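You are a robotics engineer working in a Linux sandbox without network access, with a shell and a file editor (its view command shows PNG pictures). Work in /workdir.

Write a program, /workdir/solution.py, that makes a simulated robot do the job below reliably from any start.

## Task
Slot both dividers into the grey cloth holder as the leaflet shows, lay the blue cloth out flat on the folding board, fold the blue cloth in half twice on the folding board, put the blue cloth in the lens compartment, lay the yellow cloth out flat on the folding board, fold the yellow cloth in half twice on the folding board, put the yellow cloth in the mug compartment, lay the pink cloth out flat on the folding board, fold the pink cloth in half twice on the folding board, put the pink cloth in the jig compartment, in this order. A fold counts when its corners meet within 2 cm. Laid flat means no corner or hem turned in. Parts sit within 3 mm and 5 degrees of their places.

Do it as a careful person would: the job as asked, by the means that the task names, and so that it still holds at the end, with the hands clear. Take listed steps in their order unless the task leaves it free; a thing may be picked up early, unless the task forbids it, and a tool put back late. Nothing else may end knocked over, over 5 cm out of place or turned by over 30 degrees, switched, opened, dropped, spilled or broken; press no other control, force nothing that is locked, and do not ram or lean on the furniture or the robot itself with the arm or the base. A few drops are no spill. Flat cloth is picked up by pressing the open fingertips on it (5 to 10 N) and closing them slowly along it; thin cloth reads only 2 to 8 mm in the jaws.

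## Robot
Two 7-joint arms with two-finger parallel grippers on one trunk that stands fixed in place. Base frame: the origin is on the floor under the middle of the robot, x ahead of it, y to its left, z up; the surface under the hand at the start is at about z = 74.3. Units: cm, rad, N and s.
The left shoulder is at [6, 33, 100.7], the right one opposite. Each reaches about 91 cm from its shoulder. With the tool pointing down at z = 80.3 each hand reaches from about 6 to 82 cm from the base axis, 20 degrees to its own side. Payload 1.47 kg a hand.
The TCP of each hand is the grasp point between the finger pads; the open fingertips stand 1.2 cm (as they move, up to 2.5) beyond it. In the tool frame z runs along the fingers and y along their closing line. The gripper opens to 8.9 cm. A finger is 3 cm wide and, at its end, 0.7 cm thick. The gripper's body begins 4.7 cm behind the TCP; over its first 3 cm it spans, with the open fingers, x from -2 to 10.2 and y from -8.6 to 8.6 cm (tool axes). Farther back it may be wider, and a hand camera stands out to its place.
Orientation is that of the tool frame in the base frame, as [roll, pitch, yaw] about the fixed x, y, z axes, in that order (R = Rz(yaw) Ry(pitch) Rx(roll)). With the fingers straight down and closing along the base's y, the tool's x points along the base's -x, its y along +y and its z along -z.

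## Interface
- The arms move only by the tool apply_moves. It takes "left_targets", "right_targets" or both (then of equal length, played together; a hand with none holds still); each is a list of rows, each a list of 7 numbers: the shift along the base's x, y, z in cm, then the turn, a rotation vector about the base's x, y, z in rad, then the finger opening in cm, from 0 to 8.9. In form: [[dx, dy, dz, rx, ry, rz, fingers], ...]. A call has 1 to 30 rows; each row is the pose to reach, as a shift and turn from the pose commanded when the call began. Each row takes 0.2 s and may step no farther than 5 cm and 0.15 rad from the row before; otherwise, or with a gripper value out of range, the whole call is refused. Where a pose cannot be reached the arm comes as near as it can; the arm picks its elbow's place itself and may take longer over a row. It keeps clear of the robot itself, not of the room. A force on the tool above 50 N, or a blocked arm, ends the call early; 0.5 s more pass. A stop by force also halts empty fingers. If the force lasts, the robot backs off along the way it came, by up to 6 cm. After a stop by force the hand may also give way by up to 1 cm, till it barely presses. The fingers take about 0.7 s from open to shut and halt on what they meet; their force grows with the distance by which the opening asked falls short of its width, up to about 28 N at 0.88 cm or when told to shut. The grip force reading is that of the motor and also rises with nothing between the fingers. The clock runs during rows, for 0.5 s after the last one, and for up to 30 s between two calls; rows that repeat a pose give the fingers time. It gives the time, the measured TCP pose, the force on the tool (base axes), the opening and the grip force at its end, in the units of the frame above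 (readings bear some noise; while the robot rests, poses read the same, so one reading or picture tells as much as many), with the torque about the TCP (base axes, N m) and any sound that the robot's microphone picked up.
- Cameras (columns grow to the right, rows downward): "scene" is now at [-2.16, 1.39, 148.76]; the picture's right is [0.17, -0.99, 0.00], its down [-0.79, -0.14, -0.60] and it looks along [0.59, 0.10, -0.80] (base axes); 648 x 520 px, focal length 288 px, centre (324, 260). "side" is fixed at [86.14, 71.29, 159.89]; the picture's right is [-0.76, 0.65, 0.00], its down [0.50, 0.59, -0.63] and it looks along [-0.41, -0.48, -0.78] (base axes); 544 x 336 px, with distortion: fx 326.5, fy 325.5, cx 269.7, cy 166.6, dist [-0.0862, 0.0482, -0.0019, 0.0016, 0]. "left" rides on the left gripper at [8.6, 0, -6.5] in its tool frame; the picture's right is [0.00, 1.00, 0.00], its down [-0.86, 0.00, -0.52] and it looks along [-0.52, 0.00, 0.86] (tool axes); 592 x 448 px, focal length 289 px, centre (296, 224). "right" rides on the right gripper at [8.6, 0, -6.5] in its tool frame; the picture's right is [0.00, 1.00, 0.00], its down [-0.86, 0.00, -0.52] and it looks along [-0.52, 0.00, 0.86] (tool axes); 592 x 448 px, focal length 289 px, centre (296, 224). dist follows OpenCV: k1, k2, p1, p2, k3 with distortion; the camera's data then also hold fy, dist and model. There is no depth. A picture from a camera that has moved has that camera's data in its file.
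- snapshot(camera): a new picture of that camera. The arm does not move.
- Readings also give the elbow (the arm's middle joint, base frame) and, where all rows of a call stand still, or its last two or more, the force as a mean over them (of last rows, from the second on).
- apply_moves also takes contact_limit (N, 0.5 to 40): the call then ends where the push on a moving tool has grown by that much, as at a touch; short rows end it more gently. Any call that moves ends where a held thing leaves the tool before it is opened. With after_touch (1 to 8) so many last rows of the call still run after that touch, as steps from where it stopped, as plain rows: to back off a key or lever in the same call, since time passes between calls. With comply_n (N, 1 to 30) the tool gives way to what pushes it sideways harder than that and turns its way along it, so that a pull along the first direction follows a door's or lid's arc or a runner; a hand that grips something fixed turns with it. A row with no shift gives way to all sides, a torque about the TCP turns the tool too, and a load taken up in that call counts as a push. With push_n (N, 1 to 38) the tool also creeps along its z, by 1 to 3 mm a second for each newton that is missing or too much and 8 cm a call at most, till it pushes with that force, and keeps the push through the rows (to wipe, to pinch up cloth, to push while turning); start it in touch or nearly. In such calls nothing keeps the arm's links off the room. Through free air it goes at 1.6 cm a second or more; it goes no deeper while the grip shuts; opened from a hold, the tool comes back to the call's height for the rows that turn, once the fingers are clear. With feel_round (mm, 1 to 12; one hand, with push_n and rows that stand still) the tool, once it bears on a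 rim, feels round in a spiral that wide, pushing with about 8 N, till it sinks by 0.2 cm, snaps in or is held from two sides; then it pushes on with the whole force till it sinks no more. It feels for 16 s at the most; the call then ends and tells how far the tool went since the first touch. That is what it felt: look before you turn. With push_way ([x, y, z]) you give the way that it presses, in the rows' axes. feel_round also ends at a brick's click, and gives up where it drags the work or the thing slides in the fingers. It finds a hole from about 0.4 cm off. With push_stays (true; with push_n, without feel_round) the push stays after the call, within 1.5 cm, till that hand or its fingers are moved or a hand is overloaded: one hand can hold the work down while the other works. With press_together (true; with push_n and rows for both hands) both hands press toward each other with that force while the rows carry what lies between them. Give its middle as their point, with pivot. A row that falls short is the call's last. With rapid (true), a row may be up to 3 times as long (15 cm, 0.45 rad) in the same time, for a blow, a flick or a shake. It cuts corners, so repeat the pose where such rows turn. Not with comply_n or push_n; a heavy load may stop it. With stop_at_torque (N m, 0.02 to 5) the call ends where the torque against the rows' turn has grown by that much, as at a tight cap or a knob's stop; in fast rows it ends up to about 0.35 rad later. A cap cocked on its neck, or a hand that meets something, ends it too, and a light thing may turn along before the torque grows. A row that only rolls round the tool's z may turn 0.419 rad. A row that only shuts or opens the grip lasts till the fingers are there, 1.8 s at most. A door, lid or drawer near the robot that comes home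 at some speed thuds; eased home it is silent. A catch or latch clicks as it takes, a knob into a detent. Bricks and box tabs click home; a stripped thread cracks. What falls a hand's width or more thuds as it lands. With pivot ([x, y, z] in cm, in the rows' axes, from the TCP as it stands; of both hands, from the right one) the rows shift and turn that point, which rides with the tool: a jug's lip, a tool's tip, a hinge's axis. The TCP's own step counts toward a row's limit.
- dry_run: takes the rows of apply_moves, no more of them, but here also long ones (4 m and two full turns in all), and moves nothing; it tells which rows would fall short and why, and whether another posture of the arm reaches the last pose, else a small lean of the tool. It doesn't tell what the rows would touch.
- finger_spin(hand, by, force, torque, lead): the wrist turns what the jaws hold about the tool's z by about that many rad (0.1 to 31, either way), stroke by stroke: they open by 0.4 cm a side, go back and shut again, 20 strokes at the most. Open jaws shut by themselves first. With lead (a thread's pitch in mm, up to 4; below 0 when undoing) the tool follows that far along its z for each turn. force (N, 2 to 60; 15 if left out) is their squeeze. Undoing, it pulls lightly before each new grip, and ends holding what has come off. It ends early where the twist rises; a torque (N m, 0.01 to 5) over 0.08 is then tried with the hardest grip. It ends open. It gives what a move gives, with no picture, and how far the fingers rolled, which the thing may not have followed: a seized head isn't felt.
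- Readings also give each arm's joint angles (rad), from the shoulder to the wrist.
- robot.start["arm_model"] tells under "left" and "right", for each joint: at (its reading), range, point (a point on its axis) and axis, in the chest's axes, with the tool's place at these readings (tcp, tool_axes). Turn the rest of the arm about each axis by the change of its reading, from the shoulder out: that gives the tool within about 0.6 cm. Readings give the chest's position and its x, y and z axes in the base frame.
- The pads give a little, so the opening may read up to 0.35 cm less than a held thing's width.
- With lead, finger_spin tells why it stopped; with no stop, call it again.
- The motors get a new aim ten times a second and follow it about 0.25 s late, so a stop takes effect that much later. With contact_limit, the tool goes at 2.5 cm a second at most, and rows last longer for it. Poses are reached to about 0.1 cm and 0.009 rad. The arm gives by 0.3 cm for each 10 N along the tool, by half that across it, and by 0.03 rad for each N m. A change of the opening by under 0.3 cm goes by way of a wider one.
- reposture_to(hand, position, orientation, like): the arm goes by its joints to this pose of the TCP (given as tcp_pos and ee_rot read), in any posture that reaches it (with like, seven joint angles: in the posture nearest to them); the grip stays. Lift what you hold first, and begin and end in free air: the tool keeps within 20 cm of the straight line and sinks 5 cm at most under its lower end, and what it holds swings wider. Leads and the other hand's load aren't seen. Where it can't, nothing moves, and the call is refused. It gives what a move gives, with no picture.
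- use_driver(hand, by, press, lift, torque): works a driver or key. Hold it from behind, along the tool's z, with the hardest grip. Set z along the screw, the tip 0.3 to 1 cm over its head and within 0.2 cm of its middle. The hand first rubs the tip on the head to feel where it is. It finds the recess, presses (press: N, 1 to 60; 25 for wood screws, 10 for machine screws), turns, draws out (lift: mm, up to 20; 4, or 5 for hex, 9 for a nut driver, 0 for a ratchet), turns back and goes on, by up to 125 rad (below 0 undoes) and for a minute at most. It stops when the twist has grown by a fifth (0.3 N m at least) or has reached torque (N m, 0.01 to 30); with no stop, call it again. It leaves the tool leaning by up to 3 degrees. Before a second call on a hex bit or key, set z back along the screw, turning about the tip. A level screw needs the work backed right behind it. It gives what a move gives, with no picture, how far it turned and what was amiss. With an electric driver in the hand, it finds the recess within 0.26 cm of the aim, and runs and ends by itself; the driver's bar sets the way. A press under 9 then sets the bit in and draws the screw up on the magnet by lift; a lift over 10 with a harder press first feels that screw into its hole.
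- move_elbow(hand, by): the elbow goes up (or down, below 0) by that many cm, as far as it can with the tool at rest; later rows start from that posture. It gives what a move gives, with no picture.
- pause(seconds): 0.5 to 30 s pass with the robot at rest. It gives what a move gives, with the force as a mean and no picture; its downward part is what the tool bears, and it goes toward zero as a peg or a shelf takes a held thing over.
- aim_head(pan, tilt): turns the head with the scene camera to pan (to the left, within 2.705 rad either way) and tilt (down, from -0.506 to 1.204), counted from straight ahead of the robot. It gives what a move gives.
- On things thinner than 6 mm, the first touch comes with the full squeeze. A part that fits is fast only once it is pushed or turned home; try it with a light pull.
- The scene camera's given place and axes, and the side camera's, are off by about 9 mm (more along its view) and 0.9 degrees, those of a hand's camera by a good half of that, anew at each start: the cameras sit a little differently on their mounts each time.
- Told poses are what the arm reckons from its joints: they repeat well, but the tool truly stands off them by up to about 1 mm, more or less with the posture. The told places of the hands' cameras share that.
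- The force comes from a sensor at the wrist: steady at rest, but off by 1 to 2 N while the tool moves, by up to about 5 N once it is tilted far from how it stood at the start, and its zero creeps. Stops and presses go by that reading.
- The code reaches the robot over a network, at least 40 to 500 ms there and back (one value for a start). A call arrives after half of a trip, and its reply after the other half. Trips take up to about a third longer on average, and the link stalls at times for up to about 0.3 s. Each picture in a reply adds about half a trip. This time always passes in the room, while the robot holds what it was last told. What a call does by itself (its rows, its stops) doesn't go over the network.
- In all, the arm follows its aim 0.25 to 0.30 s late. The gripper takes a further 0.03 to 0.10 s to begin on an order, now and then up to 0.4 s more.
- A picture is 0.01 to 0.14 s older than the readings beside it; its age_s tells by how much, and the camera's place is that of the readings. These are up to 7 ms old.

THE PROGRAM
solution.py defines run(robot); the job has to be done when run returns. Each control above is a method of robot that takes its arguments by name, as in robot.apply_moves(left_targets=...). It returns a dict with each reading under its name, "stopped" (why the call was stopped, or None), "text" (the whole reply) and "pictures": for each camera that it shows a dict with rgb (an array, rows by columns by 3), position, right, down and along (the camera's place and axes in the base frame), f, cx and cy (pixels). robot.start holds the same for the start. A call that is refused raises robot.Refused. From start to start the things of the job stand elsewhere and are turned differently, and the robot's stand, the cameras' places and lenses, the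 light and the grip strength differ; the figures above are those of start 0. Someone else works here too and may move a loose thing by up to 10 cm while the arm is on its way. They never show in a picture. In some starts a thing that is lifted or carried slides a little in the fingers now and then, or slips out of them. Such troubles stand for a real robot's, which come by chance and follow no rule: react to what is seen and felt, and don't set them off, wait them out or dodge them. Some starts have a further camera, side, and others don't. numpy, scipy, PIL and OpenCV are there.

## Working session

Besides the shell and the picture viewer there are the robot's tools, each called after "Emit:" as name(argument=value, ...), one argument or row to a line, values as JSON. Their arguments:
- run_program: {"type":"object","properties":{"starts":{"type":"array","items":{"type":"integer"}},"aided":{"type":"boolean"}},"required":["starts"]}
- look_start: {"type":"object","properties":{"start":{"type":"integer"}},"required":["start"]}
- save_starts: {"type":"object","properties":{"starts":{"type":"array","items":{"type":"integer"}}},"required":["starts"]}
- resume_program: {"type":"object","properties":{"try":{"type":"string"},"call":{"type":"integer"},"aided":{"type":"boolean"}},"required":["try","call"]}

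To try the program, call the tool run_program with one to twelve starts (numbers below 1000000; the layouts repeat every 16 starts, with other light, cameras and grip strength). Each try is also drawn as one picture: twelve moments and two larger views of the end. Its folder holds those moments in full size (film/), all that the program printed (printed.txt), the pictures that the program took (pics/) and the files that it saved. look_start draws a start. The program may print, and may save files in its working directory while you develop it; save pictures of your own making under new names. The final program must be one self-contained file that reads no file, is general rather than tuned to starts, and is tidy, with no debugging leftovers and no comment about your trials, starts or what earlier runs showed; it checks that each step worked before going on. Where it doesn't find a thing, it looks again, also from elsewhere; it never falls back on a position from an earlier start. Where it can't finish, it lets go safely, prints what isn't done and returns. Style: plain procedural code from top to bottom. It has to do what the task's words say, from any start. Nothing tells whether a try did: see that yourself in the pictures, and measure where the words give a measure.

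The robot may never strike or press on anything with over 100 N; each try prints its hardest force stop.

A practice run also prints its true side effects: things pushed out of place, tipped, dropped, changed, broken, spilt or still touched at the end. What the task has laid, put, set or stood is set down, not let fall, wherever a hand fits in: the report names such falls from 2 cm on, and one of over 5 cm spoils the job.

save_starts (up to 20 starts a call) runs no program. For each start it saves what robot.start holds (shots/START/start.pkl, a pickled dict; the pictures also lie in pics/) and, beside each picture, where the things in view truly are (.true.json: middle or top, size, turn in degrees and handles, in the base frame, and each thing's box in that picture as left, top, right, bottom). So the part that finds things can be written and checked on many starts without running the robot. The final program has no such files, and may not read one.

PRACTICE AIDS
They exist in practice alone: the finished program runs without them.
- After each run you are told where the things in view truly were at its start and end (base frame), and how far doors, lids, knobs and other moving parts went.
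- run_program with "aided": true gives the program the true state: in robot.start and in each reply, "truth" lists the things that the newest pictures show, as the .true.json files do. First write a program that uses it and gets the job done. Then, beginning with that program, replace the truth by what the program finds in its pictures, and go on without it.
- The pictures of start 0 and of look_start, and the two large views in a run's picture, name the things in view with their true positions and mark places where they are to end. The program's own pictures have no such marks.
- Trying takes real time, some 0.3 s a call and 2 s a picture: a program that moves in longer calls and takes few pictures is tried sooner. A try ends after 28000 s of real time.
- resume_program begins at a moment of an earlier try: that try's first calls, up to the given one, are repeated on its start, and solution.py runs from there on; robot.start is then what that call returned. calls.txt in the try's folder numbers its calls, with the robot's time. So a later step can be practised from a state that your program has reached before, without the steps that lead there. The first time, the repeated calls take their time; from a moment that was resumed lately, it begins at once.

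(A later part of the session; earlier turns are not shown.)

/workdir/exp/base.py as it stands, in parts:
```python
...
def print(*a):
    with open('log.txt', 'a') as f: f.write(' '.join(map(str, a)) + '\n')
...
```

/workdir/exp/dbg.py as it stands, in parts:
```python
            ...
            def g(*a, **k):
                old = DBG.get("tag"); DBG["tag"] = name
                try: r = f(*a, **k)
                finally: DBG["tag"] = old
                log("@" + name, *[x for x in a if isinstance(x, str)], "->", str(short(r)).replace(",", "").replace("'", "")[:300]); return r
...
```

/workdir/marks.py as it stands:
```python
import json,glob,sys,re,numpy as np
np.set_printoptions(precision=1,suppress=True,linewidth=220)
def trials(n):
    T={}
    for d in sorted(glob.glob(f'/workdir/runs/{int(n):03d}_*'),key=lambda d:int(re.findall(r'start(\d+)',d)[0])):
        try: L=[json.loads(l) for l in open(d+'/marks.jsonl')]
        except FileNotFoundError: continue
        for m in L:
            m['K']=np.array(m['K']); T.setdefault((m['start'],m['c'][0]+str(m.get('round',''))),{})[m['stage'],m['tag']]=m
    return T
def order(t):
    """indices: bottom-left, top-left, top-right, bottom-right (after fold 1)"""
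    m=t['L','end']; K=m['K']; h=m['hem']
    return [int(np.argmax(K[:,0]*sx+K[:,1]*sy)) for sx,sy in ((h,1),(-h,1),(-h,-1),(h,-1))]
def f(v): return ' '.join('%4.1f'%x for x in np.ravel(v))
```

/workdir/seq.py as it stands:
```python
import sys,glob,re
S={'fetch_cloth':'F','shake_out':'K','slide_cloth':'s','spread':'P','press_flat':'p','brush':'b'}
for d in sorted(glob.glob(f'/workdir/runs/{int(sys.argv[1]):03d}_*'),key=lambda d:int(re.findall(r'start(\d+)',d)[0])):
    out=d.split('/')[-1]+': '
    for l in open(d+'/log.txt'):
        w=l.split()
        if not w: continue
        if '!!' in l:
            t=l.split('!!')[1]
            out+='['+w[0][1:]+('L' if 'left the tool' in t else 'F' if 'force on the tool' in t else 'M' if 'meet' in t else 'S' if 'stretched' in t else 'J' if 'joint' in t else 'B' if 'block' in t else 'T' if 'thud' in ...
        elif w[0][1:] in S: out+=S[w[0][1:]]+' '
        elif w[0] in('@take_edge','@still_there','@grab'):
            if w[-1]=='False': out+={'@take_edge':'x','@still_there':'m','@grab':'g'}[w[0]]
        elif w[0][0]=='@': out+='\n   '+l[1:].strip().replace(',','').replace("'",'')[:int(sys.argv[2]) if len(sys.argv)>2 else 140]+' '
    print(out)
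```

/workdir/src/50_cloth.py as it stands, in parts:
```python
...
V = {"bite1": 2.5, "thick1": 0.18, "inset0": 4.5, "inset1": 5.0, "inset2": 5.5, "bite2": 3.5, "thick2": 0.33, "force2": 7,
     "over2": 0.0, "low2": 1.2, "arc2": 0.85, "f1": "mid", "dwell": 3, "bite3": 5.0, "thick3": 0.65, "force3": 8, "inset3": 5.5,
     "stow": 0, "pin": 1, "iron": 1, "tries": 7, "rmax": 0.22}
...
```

Emit:
run_program(
  starts=[0,1,2,3,4,5,6,7,8,9,10,11],
  aided=true,
)

```text
start 0: the program ran to its end; ended at 341 s after 157 calls; force stops 0; side effects: none; picture: runs/018_start0/film.png
truly, at the start (base frame, cm): green divider middle [69.0, 13.5, 76.6], turned -90.0 degrees; orange divider middle [73.0, 13.5, 76.6], turned -90.0 degrees; blue cloth middle [42.8, 45.5, 75.4], its own corners [[47.9, 37.5, 75.8], [54.5, 53.0, 74.2], [35.3, 55.5, 74.1], [33.3, 38.0, 74.4]], 47% lying open; folding board top [50.0, 13.5, 74.3], turned 90.0 degrees; lens compartment top [43.9, -14.9, 74.4], turned 90.0 degrees; yellow cloth middle [54.8, 43.5, 75.5], its own corners [[49.5, 34.4, 74.1], [58.7, 34.6, 74.1], [60.0, 50.8, 74.1], [49.6, 49.2, 74.1]], 31% lying open; mug compartment top [43.9, -32.1, 74.4], turned 90.0 degrees; pink cloth middle [71.1, 47.4, 75.2], its own corners [[81.6, 38.5, 74.7], [78.9, 58.6, 74.1], [64.4, 56.0, 74.1], [61.1, 38.3, 74.1]], 51% lying open; jig compartment top [61.1, -14.9, 74.4], turned 90.0 degrees
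truly, at the end (base frame, cm): green divider middle [69.0, 13.5, 76.6], turned -90.0 degrees; orange divider middle [73.0, 13.5, 76.6], turned -90.0 degrees; blue cloth middle [57.2, 19.5, 75.1], its own corners [[57.7, 21.8, 76.0], [63.5, 26.4, 74.4], [63.9, 25.8, 74.6], [63.1, 24.5, 74.8]], 28% lying open; folding board top [50.0, 13.5, 74.3], turned 90.0 degrees; lens compartment top [43.9, -14.9, 74.4], turned 90.0 degrees; yellow cloth middle [54.9, 43.4, 75.4], its own corners [[54.1, 34.6, 74.1], [58.8, 34.4, 74.1], [60.0, 50.9, 74.1], [49.5, 49.2, 74.1]], 32% lying open; mug compartment top [43.9, -32.1, 74.4], turned 90.0 degrees; pink cloth middle [71.1, 47.4, 75.2], its own corners [[81.6, 38.5, 74.7], [78.9, 58.6, 74.1], [64.4, 56.0, 74.1], [61.1, 38.3, 74.1]], 51% lying open; jig compartment top [61.1, -14.9, 74.4], turned 90.0 degrees; leaflet middle [88.6, 15.2, 87.3], turned -96.0 degrees

start 1: the program ran to its end; ended at 1469 s after 680 calls; force stops 2, the hardest at 52 N; side effects: none; picture: runs/018_start1/film.png
truly, at the start (base frame, cm): green divider middle [69.0, -1.5, 76.6], turned -90.0 degrees; orange divider middle [77.2, 0.7, 76.2], turned -89.0 degrees; blue cloth middle [42.3, 26.6, 75.4], its own corners [[49.4, 18.3, 74.1], [53.6, 33.0, 77.0], [33.2, 36.2, 74.1], [31.7, 15.2, 74.2]], 53% lying open; folding board top [50.0, -1.5, 74.3], turned 90.0 degrees; lens compartment top [43.9, -29.9, 74.4], turned 90.0 degrees; yellow cloth middle [54.8, 28.6, 75.5], its own corners [[49.1, 19.6, 74.1], [58.7, 19.6, 74.1], [60.0, 35.8, 74.1], [49.7, 34.2, 74.1]], 31% lying open; mug compartment top [43.9, -47.1, 74.4], turned 90.0 degrees; pink cloth middle [73.4, 33.4, 74.1], its own corners [[85.0, 18.2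, 74.1], [88.5, 44.0, 74.2], [62.5, 47.7, 74.1], [59.8, 22.5, 76.7]], 100% lying open; jig compartment top [61.1, -29.9, 74.4], turned 90.0 degrees
truly, at the end (base frame, cm): green divider middle [69.0, -1.5, 76.6], turned -90.0 degrees; orange divider middle [77.2, 0.7, 76.2], turned -89.0 degrees; blue cloth middle [43.7, -30.9, 75.2], its own corners [[38.9, -23.9, 74.5], [38.9, -23.1, 74.9], [38.8, -25.1, 76.4], [37.7, -28.8, 75.6]], 26% lying open; folding board top [50.0, -1.5, 74.3], turned 90.0 degrees; lens compartment top [43.9, -29.9, 74.4], turned 90.0 degrees; yellow cloth middle [41.9, -46.8, 75.1], its own corners [[35.6, -41.7, 78.3], [36.0, -41.5, 74.9], [35.8, -41.7, 74.5], [36.8, -42.7, 78.2]], 26% lying open; mug compartment top [43.9, -47.1, 74.4], turned 90.0 degrees; pink cloth middle [62.9, -19.9, 76.7], its own corners [[54.0, -20.6, 74.1], [58.6, -28.7, 75.3], [58.5, -16.5, 74.8], [58.7, -18.3, 74.9]], 25% lying open; jig compartment top [61.1, -29.9, 74.4], turned 90.0 degrees

start 2: the program ran to its end; ended at 838 s after 392 calls; force stops 2, the hardest at 71 N; side effects: none; picture: runs/018_start2/film.png
truly, at the start (base frame, cm): green divider middle [59.0, -21.5, 76.6], turned -90.0 degrees; orange divider middle [63.0, -21.5, 76.6], turned -90.0 degrees; blue cloth middle [33.3, 11.3, 75.5], its own corners [[40.1, 2.5, 77.0], [45.5, 19.4, 74.2], [25.6, 20.7, 74.1], [27.1, 0.8, 74.3]], 44% lying open; folding board top [40.0, -21.5, 74.3], turned 90.0 degrees; lens compartment top [33.9, -49.9, 74.4], turned 90.0 degrees; yellow cloth middle [44.8, 8.5, 75.5], its own corners [[39.1, -0.5, 74.1], [48.6, -0.4, 74.1], [50.0, 15.8, 74.1], [39.6, 14.1, 74.1]], 31% lying open; mug compartment top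 [33.9, -67.1, 74.4], turned 90.0 degrees; pink cloth middle [63.1, 11.5, 74.2], its own corners [[75.2, -3.1, 74.1], [77.8, 22.6, 74.2], [51.7, 25.6, 74.1], [49.7, 0.0, 76.1]], 100% lying open; jig compartment top [51.1, -49.9, 74.4], turned 90.0 degrees; leaflet middle [75.1, -25.8, 87.3], turned -92.0 degrees
truly, at the end (base frame, cm): green divider middle [59.2, -21.5, 76.7], turned -90.0 degrees; orange divider middle [63.0, -21.5, 76.6], turned -90.0 degrees; blue cloth middle [34.8, -51.1, 75.3], its own corners [[43.5, -54.4, 74.7], [37.3, -43.8, 74.6], [38.9, -43.8, 74.8], [37.4, -45.2, 75.0]], 28% lying open; folding board top [40.0, -21.5, 74.3], turned 90.0 degrees; lens compartment top [33.9, -49.9, 74.4], turned 90.0 degrees; yellow cloth middle [32.7, -67.1, 75.2], its own corners [[37.9, -59.9, 75.6], [37.4, -60.6, 76.8], [38.2, -63.0, 74.5], [39.0, -62.8, 75.3]], 27% lying open; mug compartment top [33.9, -67.1, 74.4], turned 90.0 degrees; pink cloth middle [50.7, -50.2, 75.2], its own corners [[57.6, -44.4, 75.1], [55.7, -44.0, 77.1], [55.9, -47.7, 74.5], [56.8, -44.7, 74.6]], 26% lying open; jig compartment top [51.1, -49.9, 74.4], turned 90.0 degrees; leaflet middle [75.1, -25.8, 87.3], turned -92.0 degrees

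start 3: the program ran to its end; ended at 334 s after 158 calls; force stops 0; side effects: none; picture: runs/018_start3/film.png
truly, at the start (base frame, cm): green divider middle [69.0, 13.5, 76.6], turned -90.0 degrees; orange divider middle [73.0, 13.5, 76.6], turned -90.0 degrees; blue cloth middle [42.8, 45.9, 75.4], its own corners [[47.7, 38.7, 76.7], [53.7, 54.8, 75.2], [37.6, 56.3, 75.1], [38.0, 34.4, 74.3]], 50% lying open; folding board top [50.0, 13.5, 74.3], turned 90.0 degrees; lens compartment top [43.9, -14.9, 74.4], turned 90.0 degrees; yellow cloth middle [54.8, 43.5, 75.5], its own corners [[49.6, 34.4, 74.1], [58.7, 34.6, 74.1], [60.0, 50.8, 74.1], [49.6, 49.2, 74.1]], 31% lying open; mug compartment top [43.9, -32.1, 74.4], turned 90.0 degrees; pink cloth middle [70.2, 43.5, 75.2], its own corners [[80.6, 34.5, 74.7], [76.8, 54.3, 74.1], [62.3, 52.9, 74.1], [60.2, 34.3, 74.1]], 51% lying open; jig compartment top [61.1, -14.9, 74.4], turned 90.0 degrees
truly, at the end (base frame, cm): green divider middle [69.0, 13.5, 76.6], turned -90.0 degrees; orange divider middle [73.0, 13.5, 76.6], turned -90.0 degrees; blue cloth middle [56.4, 18.7, 75.1], its own corners [[61.2, 17.9, 74.6], [60.5, 28.7, 74.4], [58.6, 26.0, 74.7], [56.1, 23.2, 77.7]], 32% lying open; folding board top [50.0, 13.5, 74.3], turned 90.0 degrees; lens compartment top [43.9, -14.9, 74.4], turned 90.0 degrees; yellow cloth middle [54.9, 41.7, 75.4], its own corners [[55.3, 31.5, 74.1], [60.1, 34.5, 74.1], [60.0, 51.0, 74.1], [47.5, 43.5, 74.2]], 32% lying open; mug compartment top [43.9, -32.1, 74.4], turned 90.0 degrees; pink cloth middle [70.2, 43.5, 75.2], its own corners [[80.6, 34.5, 74.7], [76.8, 54.3, 74.1], [62.3, 52.9, 74.1], [60.3, 34.3, 74.1]], 51% lying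 open; jig compartment top [61.1, -14.9, 74.4], turned 90.0 degrees; leaflet middle [88.7, 12.5, 87.3], turned -96.0 degrees

start 4: the program ran to its end; ended at 1044 s after 444 calls; force stops 0; side effects: none; picture: runs/018_start4/film.png
truly, at the start (base frame, cm): green divider middle [64.0, -6.5, 76.6], turned -90.0 degrees; orange divider middle [67.9, -6.8, 76.6], turned -90.0 degrees; blue cloth middle [35.3, 20.9, 75.2], its own corners [[38.3, 11.7, 74.1], [44.9, 29.6, 76.2], [28.0, 30.6, 74.1], [25.9, 11.8, 74.3]], 50% lying open; folding board top [45.0, -6.5, 74.3], turned 90.0 degrees; lens compartment top [38.9, -34.9, 74.4], turned 90.0 degrees; yellow cloth middle [49.8, 23.5, 75.5], its own corners [[44.6, 14.4, 74.1], [53.7, 14.6, 74.1], [55.0, 30.8, 74.1], [44.6, 29.2, 74.1]], 31% lying open; mug compartment top [38.9, -52.1, 74.4], turned 90.0 degrees; pink cloth middle [69.0, 25.9, 74.1], its own corners [[83.0, 12.9, 74.1], [82.2, 38.8, 74.2], [55.9, 38.3, 74.1], [56.7, 12.6, 74.2]], 100% lying open; jig compartment top [56.1, -34.9, 74.4], turned 90.0 degrees; leaflet middle [82.6, -12.2, 87.3], turned -94.0 degrees
truly, at the end (base frame, cm): green divider middle [64.0, -6.5, 76.6], turned -90.0 degrees; orange divider middle [67.9, -6.8, 76.6], turned -90.0 degrees; blue cloth middle [39.2, -36.2, 75.1], its own corners [[33.5, -30.4, 76.0], [34.7, -31.9, 74.6], [34.0, -30.1, 74.5], [32.9, -30.5, 75.3]], 28% lying open; folding board top [45.0, -6.5, 74.3], turned 90.0 degrees; lens compartment top [38.9, -34.9, 74.4], turned 90.0 degrees; yellow cloth middle [39.6, -53.0, 75.4], its own corners [[36.0, -45.7, 74.6], [35.0, -47.0, 75.2], [34.9, -46.8, 74.5], [33.6, -49.0, 74.5]], 27% lying open; mug compartment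 top [38.9, -52.1, 74.4], turned 90.0 degrees; pink cloth middle [55.2, -35.6, 75.2], its own corners [[59.4, -27.7, 75.8], [57.8, -28.9, 77.0], [58.6, -30.3, 75.0], [59.5, -31.4, 76.2]], 25% lying open; jig compartment top [56.1, -34.9, 74.4], turned 90.0 degrees; leaflet middle [82.6, -12.2, 87.3], turned -94.0 degrees

start 5: the program ran to its end; ended at 1149 s after 477 calls; force stops 1, the hardest at 52 N; side effects: none; picture: runs/018_start5/film.png
truly, at the start (base frame, cm): green divider middle [64.0, 3.5, 76.6], turned -90.0 degrees; orange divider middle [68.0, 3.5, 76.6], turned -90.0 degrees; blue cloth middle [35.7, 30.3, 75.4], its own corners [[42.7, 25.4, 74.1], [43.9, 39.5, 76.7], [27.9, 39.1, 74.1], [29.2, 20.8, 74.1]], 44% lying open; folding board top [45.0, 3.5, 74.3], turned 90.0 degrees; lens compartment top [38.9, -24.9, 74.4], turned 90.0 degrees; yellow cloth middle [49.8, 33.5, 75.5], its own corners [[44.1, 24.5, 74.1], [53.7, 24.6, 74.1], [55.0, 40.8, 74.1], [44.6, 39.2, 74.1]], 31% lying open; mug compartment top [38.9, -42.1, 74.4], turned 90.0 degrees; pink cloth middle [65.0, 32.4, 75.5], its own corners [[60.4, 24.2, 74.1], [67.0, 21.6, 74.2], [68.9, 42.7, 74.3], [59.6, 39.9, 74.1]], 32% lying open; jig compartment top [56.1, -24.9, 74.4], turned 90.0 degrees; leaflet middle [82.9, -2.6, 87.3], turned -90.0 degrees
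truly, at the end (base frame, cm): green divider middle [64.0, 3.5, 76.6], turned -90.0 degrees; orange divider middle [67.8, 5.6, 76.7], turned -90.0 degrees; blue cloth middle [38.6, -26.2, 75.4], its own corners [[43.5, -19.4, 78.7], [43.2, -31.9, 74.6], [42.3, -18.4, 74.5], [41.1, -19.8, 75.4]], 27% lying open; folding board top [45.0, 3.5, 74.3], turned 90.0 degrees; lens compartment top [38.9, -24.9, 74.4], turned 90.0 degrees; yellow cloth middle [37.8, -42.6, 75.4], its own corners [[44.1, -35.6, 74.5], [43.9, -36.2, 76.5], [41.8, -38.4, 74.5], [43.0, -39.1, 74.5]], 25% lying open; mug compartment top [38.9, -42.1, 74.4], turned 90.0 degrees; pink cloth middle [57.7, -25.2, 75.5], its own corners [[56.2, -18.6, 74.9], [56.4, -20.4, 75.6], [54.6, -19.9, 78.7], [55.4, -22.0, 78.1]], 22% lying open; jig compartment top [56.1, -24.9, 74.4], turned 90.0 degrees; leaflet middle [82.9, -2.6, 87.3], turned -90.0 degrees

start 6: the program ran to its end; ended at 1489 s after 602 calls; force stops 1, the hardest at 54 N; side effects: none; picture: runs/018_start6/film.png
truly, at the start (base frame, cm): green divider middle [69.0, 3.5, 76.6], turned -90.0 degrees; orange divider middle [73.0, 3.5, 76.6], turned -90.0 degrees; blue cloth middle [42.0, 37.3, 75.3], its own corners [[48.7, 29.5, 74.1], [53.2, 46.7, 74.4], [34.3, 47.0, 76.3], [33.0, 29.3, 74.4]], 50% lying open; folding board top [50.0, 3.5, 74.3], turned 90.0 degrees; lens compartment top [43.9, -24.9, 74.4], turned 90.0 degrees; yellow cloth middle [54.8, 33.5, 75.5], its own corners [[49.1, 24.5, 74.1], [58.7, 24.6, 74.1], [60.0, 40.8, 74.1], [49.6, 39.2, 74.1]], 31% lying open; mug compartment top [43.9, -42.1, 74.4], turned 90.0 degrees; pink cloth middle [73.8, 37.6, 75.2], its own corners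 [[82.4, 28.5, 74.1], [82.2, 48.0, 74.1], [66.2, 46.8, 74.1], [63.6, 29.1, 74.1]], 50% lying open; jig compartment top [61.1, -24.9, 74.4], turned 90.0 degrees
truly, at the end (base frame, cm): green divider middle [69.0, 3.5, 76.6], turned -90.0 degrees; orange divider middle [73.0, 3.5, 76.6], turned -90.0 degrees; blue cloth middle [44.2, -25.4, 75.3], its own corners [[39.4, -18.1, 74.5], [41.5, -20.4, 74.5], [39.9, -20.2, 77.9], [38.7, -20.5, 76.0]], 25% lying open; folding board top [50.0, 3.5, 74.3], turned 90.0 degrees; lens compartment top [43.9, -24.9, 74.4], turned 90.0 degrees; yellow cloth middle [47.2, -41.7, 75.5], its own corners [[44.0, -35.4, 76.4], [41.5, -49.4, 75.1], [41.1, -33.9, 74.5], [40.7, -34.9, 75.0]], 29% lying open; mug compartment top [43.9, -42.1, 74.4], turned 90.0 degrees; pink cloth middle [61.9, -25.3, 75.1], its own corners [[65.0, -20.8, 74.8], [67.8, -23.3, 76.7], [67.4, -16.9, 74.6], [69.4, -20.0, 75.5]], 31% lying open; jig compartment top [61.1, -24.9, 74.4], turned 90.0 degrees

start 7: the program ran to its end; ended at 1032 s after 440 calls; force stops 0; side effects: none; picture: runs/018_start7/film.png
truly, at the start (base frame, cm): green divider middle [64.0, -1.5, 76.6], turned -90.0 degrees; orange divider middle [68.0, -1.5, 76.6], turned -90.0 degrees; blue cloth middle [37.6, 30.0, 75.6], its own corners [[44.1, 23.2, 76.3], [49.0, 38.5, 75.2], [30.2, 40.3, 75.3], [28.9, 19.4, 74.8]], 44% lying open; folding board top [45.0, -1.5, 74.3], turned 90.0 degrees; lens compartment top [38.9, -29.9, 74.4], turned 90.0 degrees; yellow cloth middle [49.8, 28.5, 75.5], its own corners [[44.1, 19.5, 74.1], [53.7, 19.6, 74.1], [55.0, 35.8, 74.1], [44.6, 34.2, 74.1]], 31% lying open; mug compartment top [38.9, -47.1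, 74.4], turned 90.0 degrees; pink cloth middle [67.1, 31.9, 75.2], its own corners [[75.2, 23.7, 74.6], [74.8, 41.8, 74.1], [57.6, 40.5, 74.1], [57.9, 22.5, 74.1]], 47% lying open; jig compartment top [56.1, -29.9, 74.4], turned 90.0 degrees
truly, at the end (base frame, cm): green divider middle [64.0, -1.5, 76.6], turned -90.0 degrees; orange divider middle [68.0, -1.5, 76.6], turned -90.0 degrees; blue cloth middle [38.9, -32.3, 75.4], its own corners [[44.8, -25.9, 74.5], [45.8, -34.0, 74.5], [43.9, -25.2, 75.5], [45.0, -25.6, 74.5]], 26% lying open; folding board top [45.0, -1.5, 74.3], turned 90.0 degrees; lens compartment top [38.9, -29.9, 74.4], turned 90.0 degrees; yellow cloth middle [37.9, -47.3, 75.0], its own corners [[43.8, -40.9, 76.5], [42.0, -41.2, 77.0], [44.6, -43.0, 74.6], [44.4, -42.8, 77.1]], 27% lying open; mug compartment top [38.9, -47.1, 74.4], turned 90.0 degrees; pink cloth middle [55.1, -29.6, 75.2], its own corners [[61.7, -24.0, 76.0], [59.8, -24.9, 78.2], [60.1, -25.1, 74.5], [60.7, -25.2, 74.5]], 26% lying open; jig compartment top [56.1, -29.9, 74.4], turned 90.0 degrees

start 8: the program ran to its end; ended at 1240 s after 547 calls; force stops 0; side effects: none; picture: runs/018_start8/film.png
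truly, at the start (base frame, cm): green divider middle [64.0, 3.5, 76.6], turned -90.0 degrees; orange divider middle [68.0, 3.5, 76.6], turned -90.0 degrees; blue cloth middle [39.4, 35.0, 75.8], its own corners [[47.2, 26.9, 74.3], [49.6, 44.0, 75.1], [32.3, 44.8, 76.7], [32.8, 24.0, 74.2]], 47% lying open; folding board top [45.0, 3.5, 74.3], turned 90.0 degrees; lens compartment top [38.9, -24.9, 74.4], turned 90.0 degrees; yellow cloth middle [49.8, 33.5, 75.5], its own corners [[44.5, 24.3, 74.1], [53.7, 24.6, 74.1], [55.0, 40.8, 74.1], [44.6, 39.2, 74.1]], 31% lying open; mug compartment top [38.9, -42.1, 74.4], turned 90.0 degrees; pink cloth middle [65.4, 33.6, 75.3], its own corners [[74.3, 23.5, 74.1], [73.8, 44.3, 74.1], [57.9, 42.8, 74.1], [55.9, 25.4, 74.1]], 50% lying open; jig compartment top [56.1, -24.9, 74.4], turned 90.0 degrees; leaflet middle [81.6, -9.6, 87.3], turned -92.0 degrees
truly, at the end (base frame, cm): green divider middle [64.0, 3.5, 76.6], turned -90.0 degrees; orange divider middle [68.0, 3.5, 76.6], turned -90.0 degrees; blue cloth middle [40.8, -25.2, 75.1], its own corners [[34.5, -26.1, 74.5], [36.0, -18.3, 75.4], [36.7, -16.8, 75.6], [35.0, -21.3, 75.4]], 32% lying open; folding board top [45.0, 3.5, 74.3], turned 90.0 degrees; lens compartment top [38.9, -24.9, 74.4], turned 90.0 degrees; yellow cloth middle [37.1, -43.4, 75.7], its own corners [[41.7, -43.4, 75.5], [38.8, -33.3, 75.8], [44.9, -37.7, 74.5], [38.7, -50.3, 74.6]], 26% lying open; mug compartment top [38.9, -42.1, 74.4], turned 90.0 degrees; pink cloth middle [61.0, -27.5, 76.6], its own corners [[68.4, -20.9, 80.1], [67.2, -17.9, 77.7], [64.4, -28.1, 74.5], [60.8, -34.1, 76.5]], 29% lying open; jig compartment top [56.1, -24.9, 74.4], turned 90.0 degrees;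 leaflet middle [81.6, -9.6, 87.3], turned -92.0 degrees

start 9: the program ran to its end; ended at 1170 s after 452 calls; force stops 0; side effects: none; picture: runs/018_start9/film.png
truly, at the start (base frame, cm): green divider middle [64.0, 3.5, 76.6], turned -90.0 degrees; orange divider middle [68.0, 3.5, 76.6], turned -90.0 degrees; blue cloth middle [37.0, 34.0, 75.4], its own corners [[42.7, 26.3, 76.0], [48.2, 42.3, 74.6], [28.1, 43.3, 74.1], [29.0, 24.6, 74.4]], 47% lying open; folding board top [45.0, 3.5, 74.3], turned 90.0 degrees; lens compartment top [38.9, -24.9, 74.4], turned 90.0 degrees; yellow cloth middle [49.8, 33.5, 75.5], its own corners [[44.1, 24.5, 74.1], [53.7, 24.6, 74.1], [55.0, 40.8, 74.1], [44.6, 39.2, 74.1]], 31% lying open; mug compartment top [38.9, -42.1, 74.4], turned 90.0 degrees; pink cloth middle [64.9, 33.7, 75.3], its own corners [[73.5, 23.5, 74.1], [72.8, 44.4, 74.1], [57.1, 43.0, 74.1], [55.4, 26.9, 74.1]], 49% lying open; jig compartment top [56.1, -24.9, 74.4], turned 90.0 degrees; leaflet middle [80.6, -7.5, 87.3], turned -93.0 degrees
truly, at the end (base frame, cm): green divider middle [64.0, 3.5, 76.6], turned -90.0 degrees; orange divider middle [68.0, 3.5, 76.6], turned -90.0 degrees; blue cloth middle [38.7, -24.8, 75.0], its own corners [[31.7, -20.1, 76.3], [33.0, -18.4, 75.2], [34.4, -17.3, 74.8], [32.3, -23.1, 74.5]], 28% lying open; folding board top [45.0, 3.5, 74.3], turned 90.0 degrees; lens compartment top [38.9, -24.9, 74.4], turned 90.0 degrees; yellow cloth middle [39.3, -42.4, 75.2], its own corners [[43.8, -35.2, 75.1], [42.3, -37.6, 76.7], [45.8, -36.3, 74.5], [44.9, -35.8, 76.5]], 27% lying open; mug compartment top [38.9, -42.1, 74.4], turned 90.0 degrees; pink cloth middle [57.3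, -25.3, 75.1], its own corners [[49.0, -30.7, 74.5], [52.5, -18.5, 75.0], [51.6, -18.3, 74.5], [54.2, -21.6, 78.0]], 33% lying open; jig compartment top [56.1, -24.9, 74.4], turned 90.0 degrees; leaflet middle [80.6, -7.5, 87.3], turned -93.0 degrees

start 10: the program ran to its end; ended at 1246 s after 490 calls; force stops 0; side effects: none; picture: runs/018_start10/film.png
truly, at the start (base frame, cm): green divider middle [64.0, 3.5, 76.6], turned -90.0 degrees; orange divider middle [70.3, 3.2, 76.2], turned -91.0 degrees; blue cloth middle [38.0, 36.1, 75.3], its own corners [[45.8, 27.2, 76.0], [50.5, 44.4, 74.7], [31.5, 46.6, 74.1], [31.0, 23.9, 74.8]], 52% lying open; folding board top [45.0, 3.5, 74.3], turned 90.0 degrees; lens compartment top [38.9, -24.9, 74.4], turned 90.0 degrees; yellow cloth middle [49.8, 33.5, 75.5], its own corners [[44.0, 24.5, 74.1], [53.7, 24.6, 74.1], [55.0, 40.8, 74.1], [44.6, 39.2, 74.1]], 31% lying open; mug compartment top [38.9, -42.1, 74.4], turned 90.0 degrees; pink cloth middle [65.1, 35.2, 75.3], its own corners [[73.9, 25.0, 74.1], [73.3, 45.8, 74.1], [57.2, 44.5, 74.1], [55.6, 27.6, 74.1]], 50% lying open; jig compartment top [56.1, -24.9, 74.4], turned 90.0 degrees
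truly, at the end (base frame, cm): green divider middle [64.0, 3.5, 76.6], turned -90.0 degrees; orange divider middle [70.3, 3.2, 76.2], turned -91.0 degrees; blue cloth middle [39.7, -24.9, 75.3], its own corners [[36.2, -26.7, 76.5], [36.7, -20.4, 74.5], [35.5, -18.6, 74.5], [35.1, -19.0, 74.5]], 24% lying open; folding board top [45.0, 3.5, 74.3], turned 90.0 degrees; lens compartment top [38.9, -24.9, 74.4], turned 90.0 degrees; yellow cloth middle [40.5, -41.7, 75.3], its own corners [[36.1, -34.5, 75.6], [33.0, -46.1, 74.5], [35.2, -34.4, 75.3], [34.1, -35.8, 75.8]], 31% lying open; mug compartment top [38.9, -42.1, 74.4], turned 90.0 degrees; pink cloth middle [55.7, -25.2, 75.2], its own corners [[60.7, -18.1, 76.4], [58.6, -18.8, 76.6], [60.7, -20.4, 74.5], [62.4, -20.2, 75.4]], 26% lying open; jig compartment top [56.1, -24.9, 74.4], turned 90.0 degrees; leaflet middle [82.4, 2.2, 87.3], turned -89.0 degrees

start 11: the program ran to its end; ended at 868 s after 385 calls; force stops 0; side effects: none; picture: runs/018_start11/film.png
truly, at the start (base frame, cm): green divider middle [64.0, 3.5, 76.6], turned -90.0 degrees; orange divider middle [68.0, 3.5, 76.6], turned -90.0 degrees; blue cloth middle [36.4, 34.9, 75.3], its own corners [[41.1, 26.5, 74.4], [48.0, 43.2, 74.9], [29.7, 45.4, 76.1], [30.5, 22.5, 74.1]], 52% lying open; folding board top [45.0, 3.5, 74.3], turned 90.0 degrees; lens compartment top [38.9, -24.9, 74.4], turned 90.0 degrees; yellow cloth middle [49.8, 33.5, 75.5], its own corners [[44.3, 24.4, 74.1], [53.7, 24.6, 74.1], [55.0, 40.8, 74.1], [44.6, 39.2, 74.1]], 31% lying open; mug compartment top [38.9, -42.1, 74.4], turned 90.0 degrees; pink cloth middle [66.9, 37.7, 75.2], its own corners [[75.6, 28.6, 74.1],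 [74.6, 48.1, 74.1], [59.5, 46.9, 74.1], [56.8, 28.6, 74.1]], 50% lying open; jig compartment top [56.1, -24.9, 74.4], turned 90.0 degrees
truly, at the end (base frame, cm): green divider middle [64.0, 3.5, 76.6], turned -90.0 degrees; orange divider middle [68.0, 3.5, 76.6], turned -90.0 degrees; blue cloth middle [39.0, -24.9, 75.1], its own corners [[44.5, -18.7, 77.1], [45.2, -19.6, 74.5], [44.9, -20.8, 75.0], [42.9, -18.5, 74.5]], 25% lying open; folding board top [45.0, 3.5, 74.3], turned 90.0 degrees; lens compartment top [38.9, -24.9, 74.4], turned 90.0 degrees; yellow cloth middle [40.2, -42.0, 75.6], its own corners [[36.0, -34.4, 76.1], [41.6, -50.4, 75.3], [34.6, -34.8, 75.1], [33.6, -35.3, 75.4]], 28% lying open; mug compartment top [38.9, -42.1, 74.4], turned 90.0 degrees; pink cloth middle [57.7, -24.6, 75.3], its own corners [[52.3, -17.7, 76.1], [51.4, -20.4, 77.4], [51.7, -19.8, 74.5], [52.9, -20.9, 75.0]], 25% lying open; jig compartment top [56.1, -24.9, 74.4], turned 90.0 degrees
```

```bash
cd /workdir; python3 seq.py 18 14 | tr -d '\n' | sed 's/018_/\n/g; s/  */ /g'; echo; cat > f1.py <<'E'
from marks import *
T=trials(sys.argv[1])
def order(t):
    h=t['F1','end']['hem']; K=t['L','end']['K']
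    if t['F1','end']['V']['f1']=='mid': h=-h
    return [int(np.argmax(K[:,0]*sx+K[:,1]*sy)) for sx,sy in ((h,1),(-h,1),(-h,-1),(h,-1))]
if __name__=='__main__':
  for k,t in sorted(((k,t) for k,t in T.items() if ('F1','end') in t),key=lambda kt:[kt[1]['F1','end']['V'][x] for x in ('f1','inset1','inset0')]):
    o=order(t); m=t['F1','end']; V=m['V']; s=np.array([m['hem'],1,1])
    K={g:t[g]['K'][o]*s for g in t if g[0] in('L','F1')}
    K0=K['L','end']; E=K['F1','end']
    print('%2d%s'%k,V['f1'][0],V['inset1'],V['inset0'],V['dwell'],'L',t['L','end']['open'],'top',t.get(('L','laid'),{'top':0})['top'],t['L','end']['top'],'z',f(K0[:,2]),'|',f((E[1]-E[0])[:2]),' ',f((E[2]-E[3])[:2]),'z',f(E[:,2]),'t',m['top'], f((K['F1','opened'][[1,2]]-K['F1','opened'][[0,3]])[:,0]) if ('F1','opened') in K else '')
E
python3 f1.py 18
```

```text
start0: blue 66.7 [145S][151S]
start1: blue 63.9 yellow 393.3 FAIL it would [431L][434F][440F] pink 977.8 FAIL it would 
start2: blue 63.4 [121F] yellow 319.7 pink 574.6 [379F]
start3: blue 66.8 [145S][149S][151S]
start4: blue 63.1 yellow 471.2 pink 705.5 
start5: blue 66.7 yellow 343.5 [219B][250F] pink 688.4 
start6: blue 71.3 yellow 570.5 pink 867.0 FAIL it would [528F][587L]
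start7: blue 67.7 yellow 341.7 pink 670.2 
start8: blue 66.4 yellow 312.1 FAIL it would pink 805.3 FAIL it would [489M][491M][493M][495M]
start9: blue 76.0 yellow 327.3 pink 898.0 
start10: blue 77.3 yellow 426.2 pink 698.1 FAIL it would 
start11: blue 65.3 yellow 383.9 pink 620.5 
 7p h 3.5 1.5 9 L 0.99 top 1.6 1.6 z  0.5  0.1  0.3  0.1 |  0.6 -0.3    1.9  0.4 z  0.5  1.8  1.1  0.1 t 1.9  0.1  0.2
 9y h 3.5 1.5 9 L 0.99 top 1.1 1.0 z  0.7  0.1  0.1  0.1 |  0.5 -0.3    2.0  0.7 z  0.4  1.6  1.3  0.1 t 1.6 -1.1 -3.4
 1y h 3.5 4.5 3 L 0.96 top 1.6 1.6 z  0.1  1.6  1.1  0.1 |  1.7 -0.7    1.6  0.2 z  0.1  0.7  0.1  0.1 t 2.0 -0.2  1.0
 1p h 3.5 4.5 1 L 0.97 top 1.5 1.3 z  0.1  0.1  0.3  0.1 | -3.8 -2.0    2.1  0.9 z -0.2  2.1  0.5  0.1 t 2.1 -5.3  0.0
 4p h 3.5 4.5 9 L 1.0 top 1.7 1.3 z  1.3  0.1  0.1  0.2 | -0.7 -0.1    2.1  1.2 z  0.7  2.6  0.7  0.2 t 2.6 -2.5  1.9
 5y h 3.5 4.5 9 L 0.97 top 1.3 1.1 z  0.1  0.2  0.7  0.4 |  0.7 -0.7    1.3  0.7 z  0.1  1.7  1.2  0.1 t 1.7 -0.2 -0.2
 6p h 3.5 4.5 9 L 0.85 top 1.4 2.7 z  0.5  0.1  0.1  0.2 |  3.6 -3.1    0.2 -1.8 z  0.2  0.8  0.6  0.1 t 1.7  1.9  0.1
 7y h 3.5 4.5 1 L 0.97 top 1.3 1.4 z  0.2  0.1  0.1  0.3 |  0.3 -0.2    2.3  1.7 z  0.1  1.9  0.7  0.1 t 1.9 -1.4  1.4
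11b h 3.5 4.5 9 L 0.98 top 1.3 1.2 z  0.2  0.2  0.2  0.2 |  0.1 -0.7   -3.2  0.2 z  0.2  0.3  2.0  0.6 t 1.9 -0.1 -3.5
 2b h 5.0 1.5 3 L 1.0 top 1.2 1.2 z  0.1  0.1  1.2  0.5 |  0.9 -0.8    0.5  0.9 z  0.1  0.6  0.1  0.4 t 1.5  0.9 -4.2
 6b h 5.0 1.5 1 L 1.0 top 1.2 0.9 z  0.1  0.6  0.2  0.1 |  1.5  0.3    1.4  2.1 z  0.1  0.8  1.2  0.1 t 1.5  1.0  0.4
10p h 5.0 1.5 3 L 0.97 top 1.4 1.3 z  0.1  0.1  0.1  0.5 | -0.2 -2.0    2.9  1.1 z  0.1  2.6  0.7  0.5 t 2.6 -0.6  2.8
 0b h 5.0 4.5 3 L 0.98 top 1.4 1.4 z  0.1  0.1  0.1  0.5 |  0.3 -0.7   -1.3  1.2 z  0.1  1.3  1.9  0.4 t 1.9 -0.5 -2.4
 2y h 5.0 4.5 3 L 0.98 top 1.3 1.0 z  0.3  0.1  0.3  0.1 | -0.3  0.2    2.0  1.1 z  0.2  1.6  0.1  0.1 t 1.7 -0.8  1.1
 2p h 5.0 4.5 1 L 0.99 top 1.3 1.4 z  0.1  0.1  0.2  0.2 | -0.4 -0.7    1.5  0.6 z  0.1  3.1  0.8  0.1 t 3.1 -3.3  1.0
 3b h 5.0 4.5 1 L 0.99 top 1.9 1.1 z  0.1  0.1  0.1  1.1 |  0.3 -0.5   -0.6  0.6 z  0.1  1.3  0.7  0.9 t 1.4 -0.3 -0.7
 5b h 5.0 4.5 3 L 0.98 top 1.3 1.3 z  0.2  0.1  0.1  0.5 |  1.5 -0.6   -3.5  3.3 z  0.1  0.1  1.3  0.5 t 2.1 -1.1 -4.9
 8p h 5.0 4.5 9 L 0.79 top 2.5 2.5 z  0.3  0.1  0.1  0.1 | -25.8 -0.2   -21.3  5.2 z  0.3  0.1  0.1  0.1 t 2.5 
 4b m 3.5 1.5 9 L 0.98 top 1.2 1.2 z  0.8  0.6  0.2  0.4 |  0.5  2.6   -0.1  1.7 z  0.1  0.5  0.4  0.1 t 1.5 
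 4y m 3.5 1.5 1 L 0.99 top 1.3 0.9 z  0.1  0.1  0.9  0.1 |  0.8 -2.3   -1.8 -1.4 z  0.6  0.9  0.6  1.1 t 1.5 
 7b m 3.5 1.5 3 L 0.98 top 1.4 1.4 z  0.1  1.1  0.3  0.1 | -1.0  2.4    0.9  1.3 z  1.1  1.2  1.1  0.5 t 2.2 
 5p m 3.5 4.5 3 L 0.95 top 1.3 1.3 z  0.1  0.1  0.1  0.2 | -0.5 -3.8    0.8 -1.5 z  0.6  0.4  0.1  0.1 t 2.1 
 9p m 3.5 4.5 3 L 0.97 top 1.4 1.3 z  0.7  0.1  0.4  0.1 |  1.6  0.8    2.3  1.6 z  0.1  0.1  0.1  1.1 t 2.5 
10y m 3.5 4.5 1 L 0.98 top 1.4 1.1 z  0.3  0.2  0.1  0.2 |  1.2 -1.4   -2.0 -2.5 z  1.0  1.3  0.1  0.1 t 1.6 
11p m 3.5 4.5 1 L 0.98 top 1.5 1.4 z  0.2  0.5  0.2  0.2 | -1.0 -1.4    0.6 -0.4 z  0.7  0.5  0.8  0.3 t 1.9 
 1b m 5.0 1.5 3 L 1.0 top 1.7 1.0 z  1.0  0.1  0.1  0.3 |  1.7 -2.1   -0.3 -1.5 z  0.1  0.1  0.4  0.6 t 2.4 
 8b m 5.0 1.5 3 L 0.99 top 1.1 1.1 z  0.1  0.1  0.2  0.1 | -1.1  1.7    0.7  3.2 z  1.1  0.3  0.1  0.9 t 2.2 
 9b m 5.0 1.5 1 L 0.98 top 1.4 0.9 z  0.1  0.1  0.9  0.5 | -1.0  1.6   -0.2  5.0 z  1.0  0.2  1.3  0.1 t 2.5 
 6y m 5.0 4.5 9 L 0.98 top 1.3 1.0 z  0.2  0.2  0.1  0.2 |  0.7 -1.6   -1.2 -0.9 z  0.7  1.0  0.1  1.1 t 1.5 
 8y m 5.0 4.5 1 L 0.87 top 2.0 2.3 z  0.3  0.7  0.2  1.7 |  1.2  3.4    1.5 -6.9 z  0.2  0.3  0.1  0.5 t 2.0 
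10b m 5.0 4.5 1 L 0.98 top 1.3 1.3 z  0.2  0.1  1.0  0.1 |  1.1  1.6    2.2  3.2 z  0.1  0.1  0.9  0.7 t 2.7 
11y m 5.0 4.5 3 L 0.98 top 1.3 1.0 z  0.3  0.2  0.2  0.2 |  0.8 -1.7   -1.9 -1.1 z  0.7  1.1  0.2  0.9 t 2.1 
```

```bash
cd /workdir; python3 - 18 <<'E'
from f1 import *
print('per hand: bottom corner move at pinched, held, opened, end; top corner ahead of held-hand at pinched(behind), held, opened, end')
for k,t in T.items():
    if ('F1','opened') not in t: continue
    o=order(t); m=t['F1','end']; V=m['V']; h=m['hem']
    K={g[1] if g[0]=='F1' else 'L':t[g]['K'][o][:,0]*h for g in t if g[0] in('L','F1')}
    s='%2d%s %2d %s d%s'%(*k,h,V['inset1'],V['dwell'])
    for hand,bi,ti in (('left',0,1),('right',3,2)):
        H=t['F1','held']['hands'][hand][0]*h; P=t['F1','pinched']['hands'][hand]
        s+=' | '+f([K[g][bi]-K['L'][bi] for g in('pinched','held','opened','end')])+' ; bite %.1f o %.2f '%(P[0]*h-K['L'][ti],P[3])+f([P[0]*h-K['pinched'][ti]]+[K[g][ti]-H for g in('held','opened','end')])
    print(s)
E
python3 stages.py 18 0,1,2,4,5,7,9,11 F1 5 11 11,16
```

```text
per hand: bottom corner move at pinched, held, opened, end; top corner ahead of held-hand at pinched(behind), held, opened, end
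 0b  0 5.0 d3 | -0.4 -0.3 -0.3 -0.5 ; bite 2.9 o 0.24  2.2 -1.7  2.0  2.6 | -0.1  0.3  0.8  0.6 ; bite 2.0 o 0.32  1.1  0.1  1.0  1.9
 1y  0 3.5 d3 |  0.7  0.6  1.5  1.6 ; bite -0.4 o 0.84 -0.6  0.9  3.6  5.6 | -0.8 -0.3 -0.3  0.4 ; bite 2.5 o 0.23  0.2 -0.1  2.8  4.1
 1p  0 3.5 d1 |  0.0  0.5  1.6  1.9 ; bite -1.9 o 0.23 -1.2 -0.5 -0.5  1.3 | -0.8 -1.6 -1.6 -1.9 ; bite 2.5 o 0.23  1.2 -0.8  0.7  2.5
 2b  0 5.0 d3 | -0.2  0.2  0.3 -0.3 ; bite 2.3 o 0.20  2.0 -1.2  3.8  3.2 | -0.2 -0.4 -0.6 -0.7 ; bite 1.9 o 0.28  1.6 -2.2 -2.0  2.6
 2y  0 5.0 d3 | -0.1  1.4  2.0  1.7 ; bite 3.3 o 0.25  2.5 -1.9  3.2  3.4 | -0.6 -0.8 -0.7 -0.9 ; bite 2.7 o 0.20  0.5 -1.0  3.2  3.9
 2p  0 5.0 d1 |  0.2  0.7  1.4 -0.4 ; bite 2.2 o 0.20  2.0 -1.5  1.2  2.3 | -0.3 -0.8 -0.8 -0.8 ; bite 2.8 o 0.25  0.4 -0.3  2.2  2.7
 3b  0 5.0 d1 | -0.2 -0.2 -0.3 -0.5 ; bite 2.9 o 0.24  2.3 -1.6  2.1  2.5 |  0.0  0.3  0.8  0.5 ; bite 1.9 o 0.72  1.5  0.0  2.7  2.5
 4p  0 3.5 d9 |  0.2  0.8  1.3  1.0 ; bite 2.2 o 0.80  0.7 -1.2  0.4  1.9 | -0.6  0.2  0.3  0.1 ; bite 2.7 o 0.24  0.6 -0.5  4.6  4.6
 5b  0 5.0 d3 | -0.4 -0.7 -0.2 -0.4 ; bite 2.6 o 0.25  0.3  1.0  1.8  4.2 | -0.1  0.7  1.1  1.5 ; bite 1.6 o 0.72  0.7 -1.7 -1.2  0.6
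 5y  0 3.5 d9 | -0.2  0.4  0.1 -0.1 ; bite 3.0 o 0.25  0.8 -0.7  2.1  2.8 | -0.4 -1.1 -1.1 -1.3 ; bite 2.8 o 0.25  0.4 -0.4  1.2  2.5
 6b  0 5.0 d1 | -0.4 -0.3 -0.4 -0.6 ; bite 2.7 o 0.25  1.8 -1.7  2.4  2.7 | -0.8 -0.4  0.0 -0.3 ; bite 1.8 o 0.88  1.2 -1.2  1.9  2.6
 6p  0 3.5 d9 | -3.6 -3.7 -3.1 -3.2 ; bite -2.7 o 0.25 -0.1 -0.9  1.6  3.2 | -0.5 -0.2 -0.2 -0.4 ; bite 2.5 o 0.25  1.4 -1.1  2.7  2.6
 7y  0 3.5 d1 | -0.1  0.0  0.0 -0.2 ; bite 2.9 o 0.24  1.2 -1.1  0.6  2.1 | -0.6 -1.2 -0.4 -0.6 ; bite 2.2 o 0.96  0.4 -0.3  3.7  4.4
 7p  0 3.5 d9 |  0.2  1.2  1.4  1.1 ; bite 2.3 o 0.19  1.1 -1.0  3.7  3.9 | -0.5 -0.7 -1.0 -1.6 ; bite 2.7 o 0.24  0.4 -0.2  1.3  2.4
 9y  0 3.5 d9 | -0.2 -0.1 -0.1 -0.2 ; bite 2.8 o 0.24  1.1 -0.6  0.9  2.4 | -0.3  0.5  0.4  0.3 ; bite 2.7 o 0.31  0.3 -0.3 -1.0  4.3
10p  0 5.0 d3 | -0.5  0.2  0.6  0.4 ; bite 0.7 o 0.24  1.3 -0.6  1.5  1.7 | -0.9 -1.1 -1.3 -1.6 ; bite 2.4 o 0.84  1.3 -0.1  3.4  3.2
11b  0 3.5 d9 | -0.4 -0.2  0.4 -0.1 ; bite 2.6 o 0.24  0.4 -0.2  3.2  2.9 |  0.2  0.5  1.4  1.9 ; bite -0.7 o 0.79  0.3 -0.3  0.5  1.3
```

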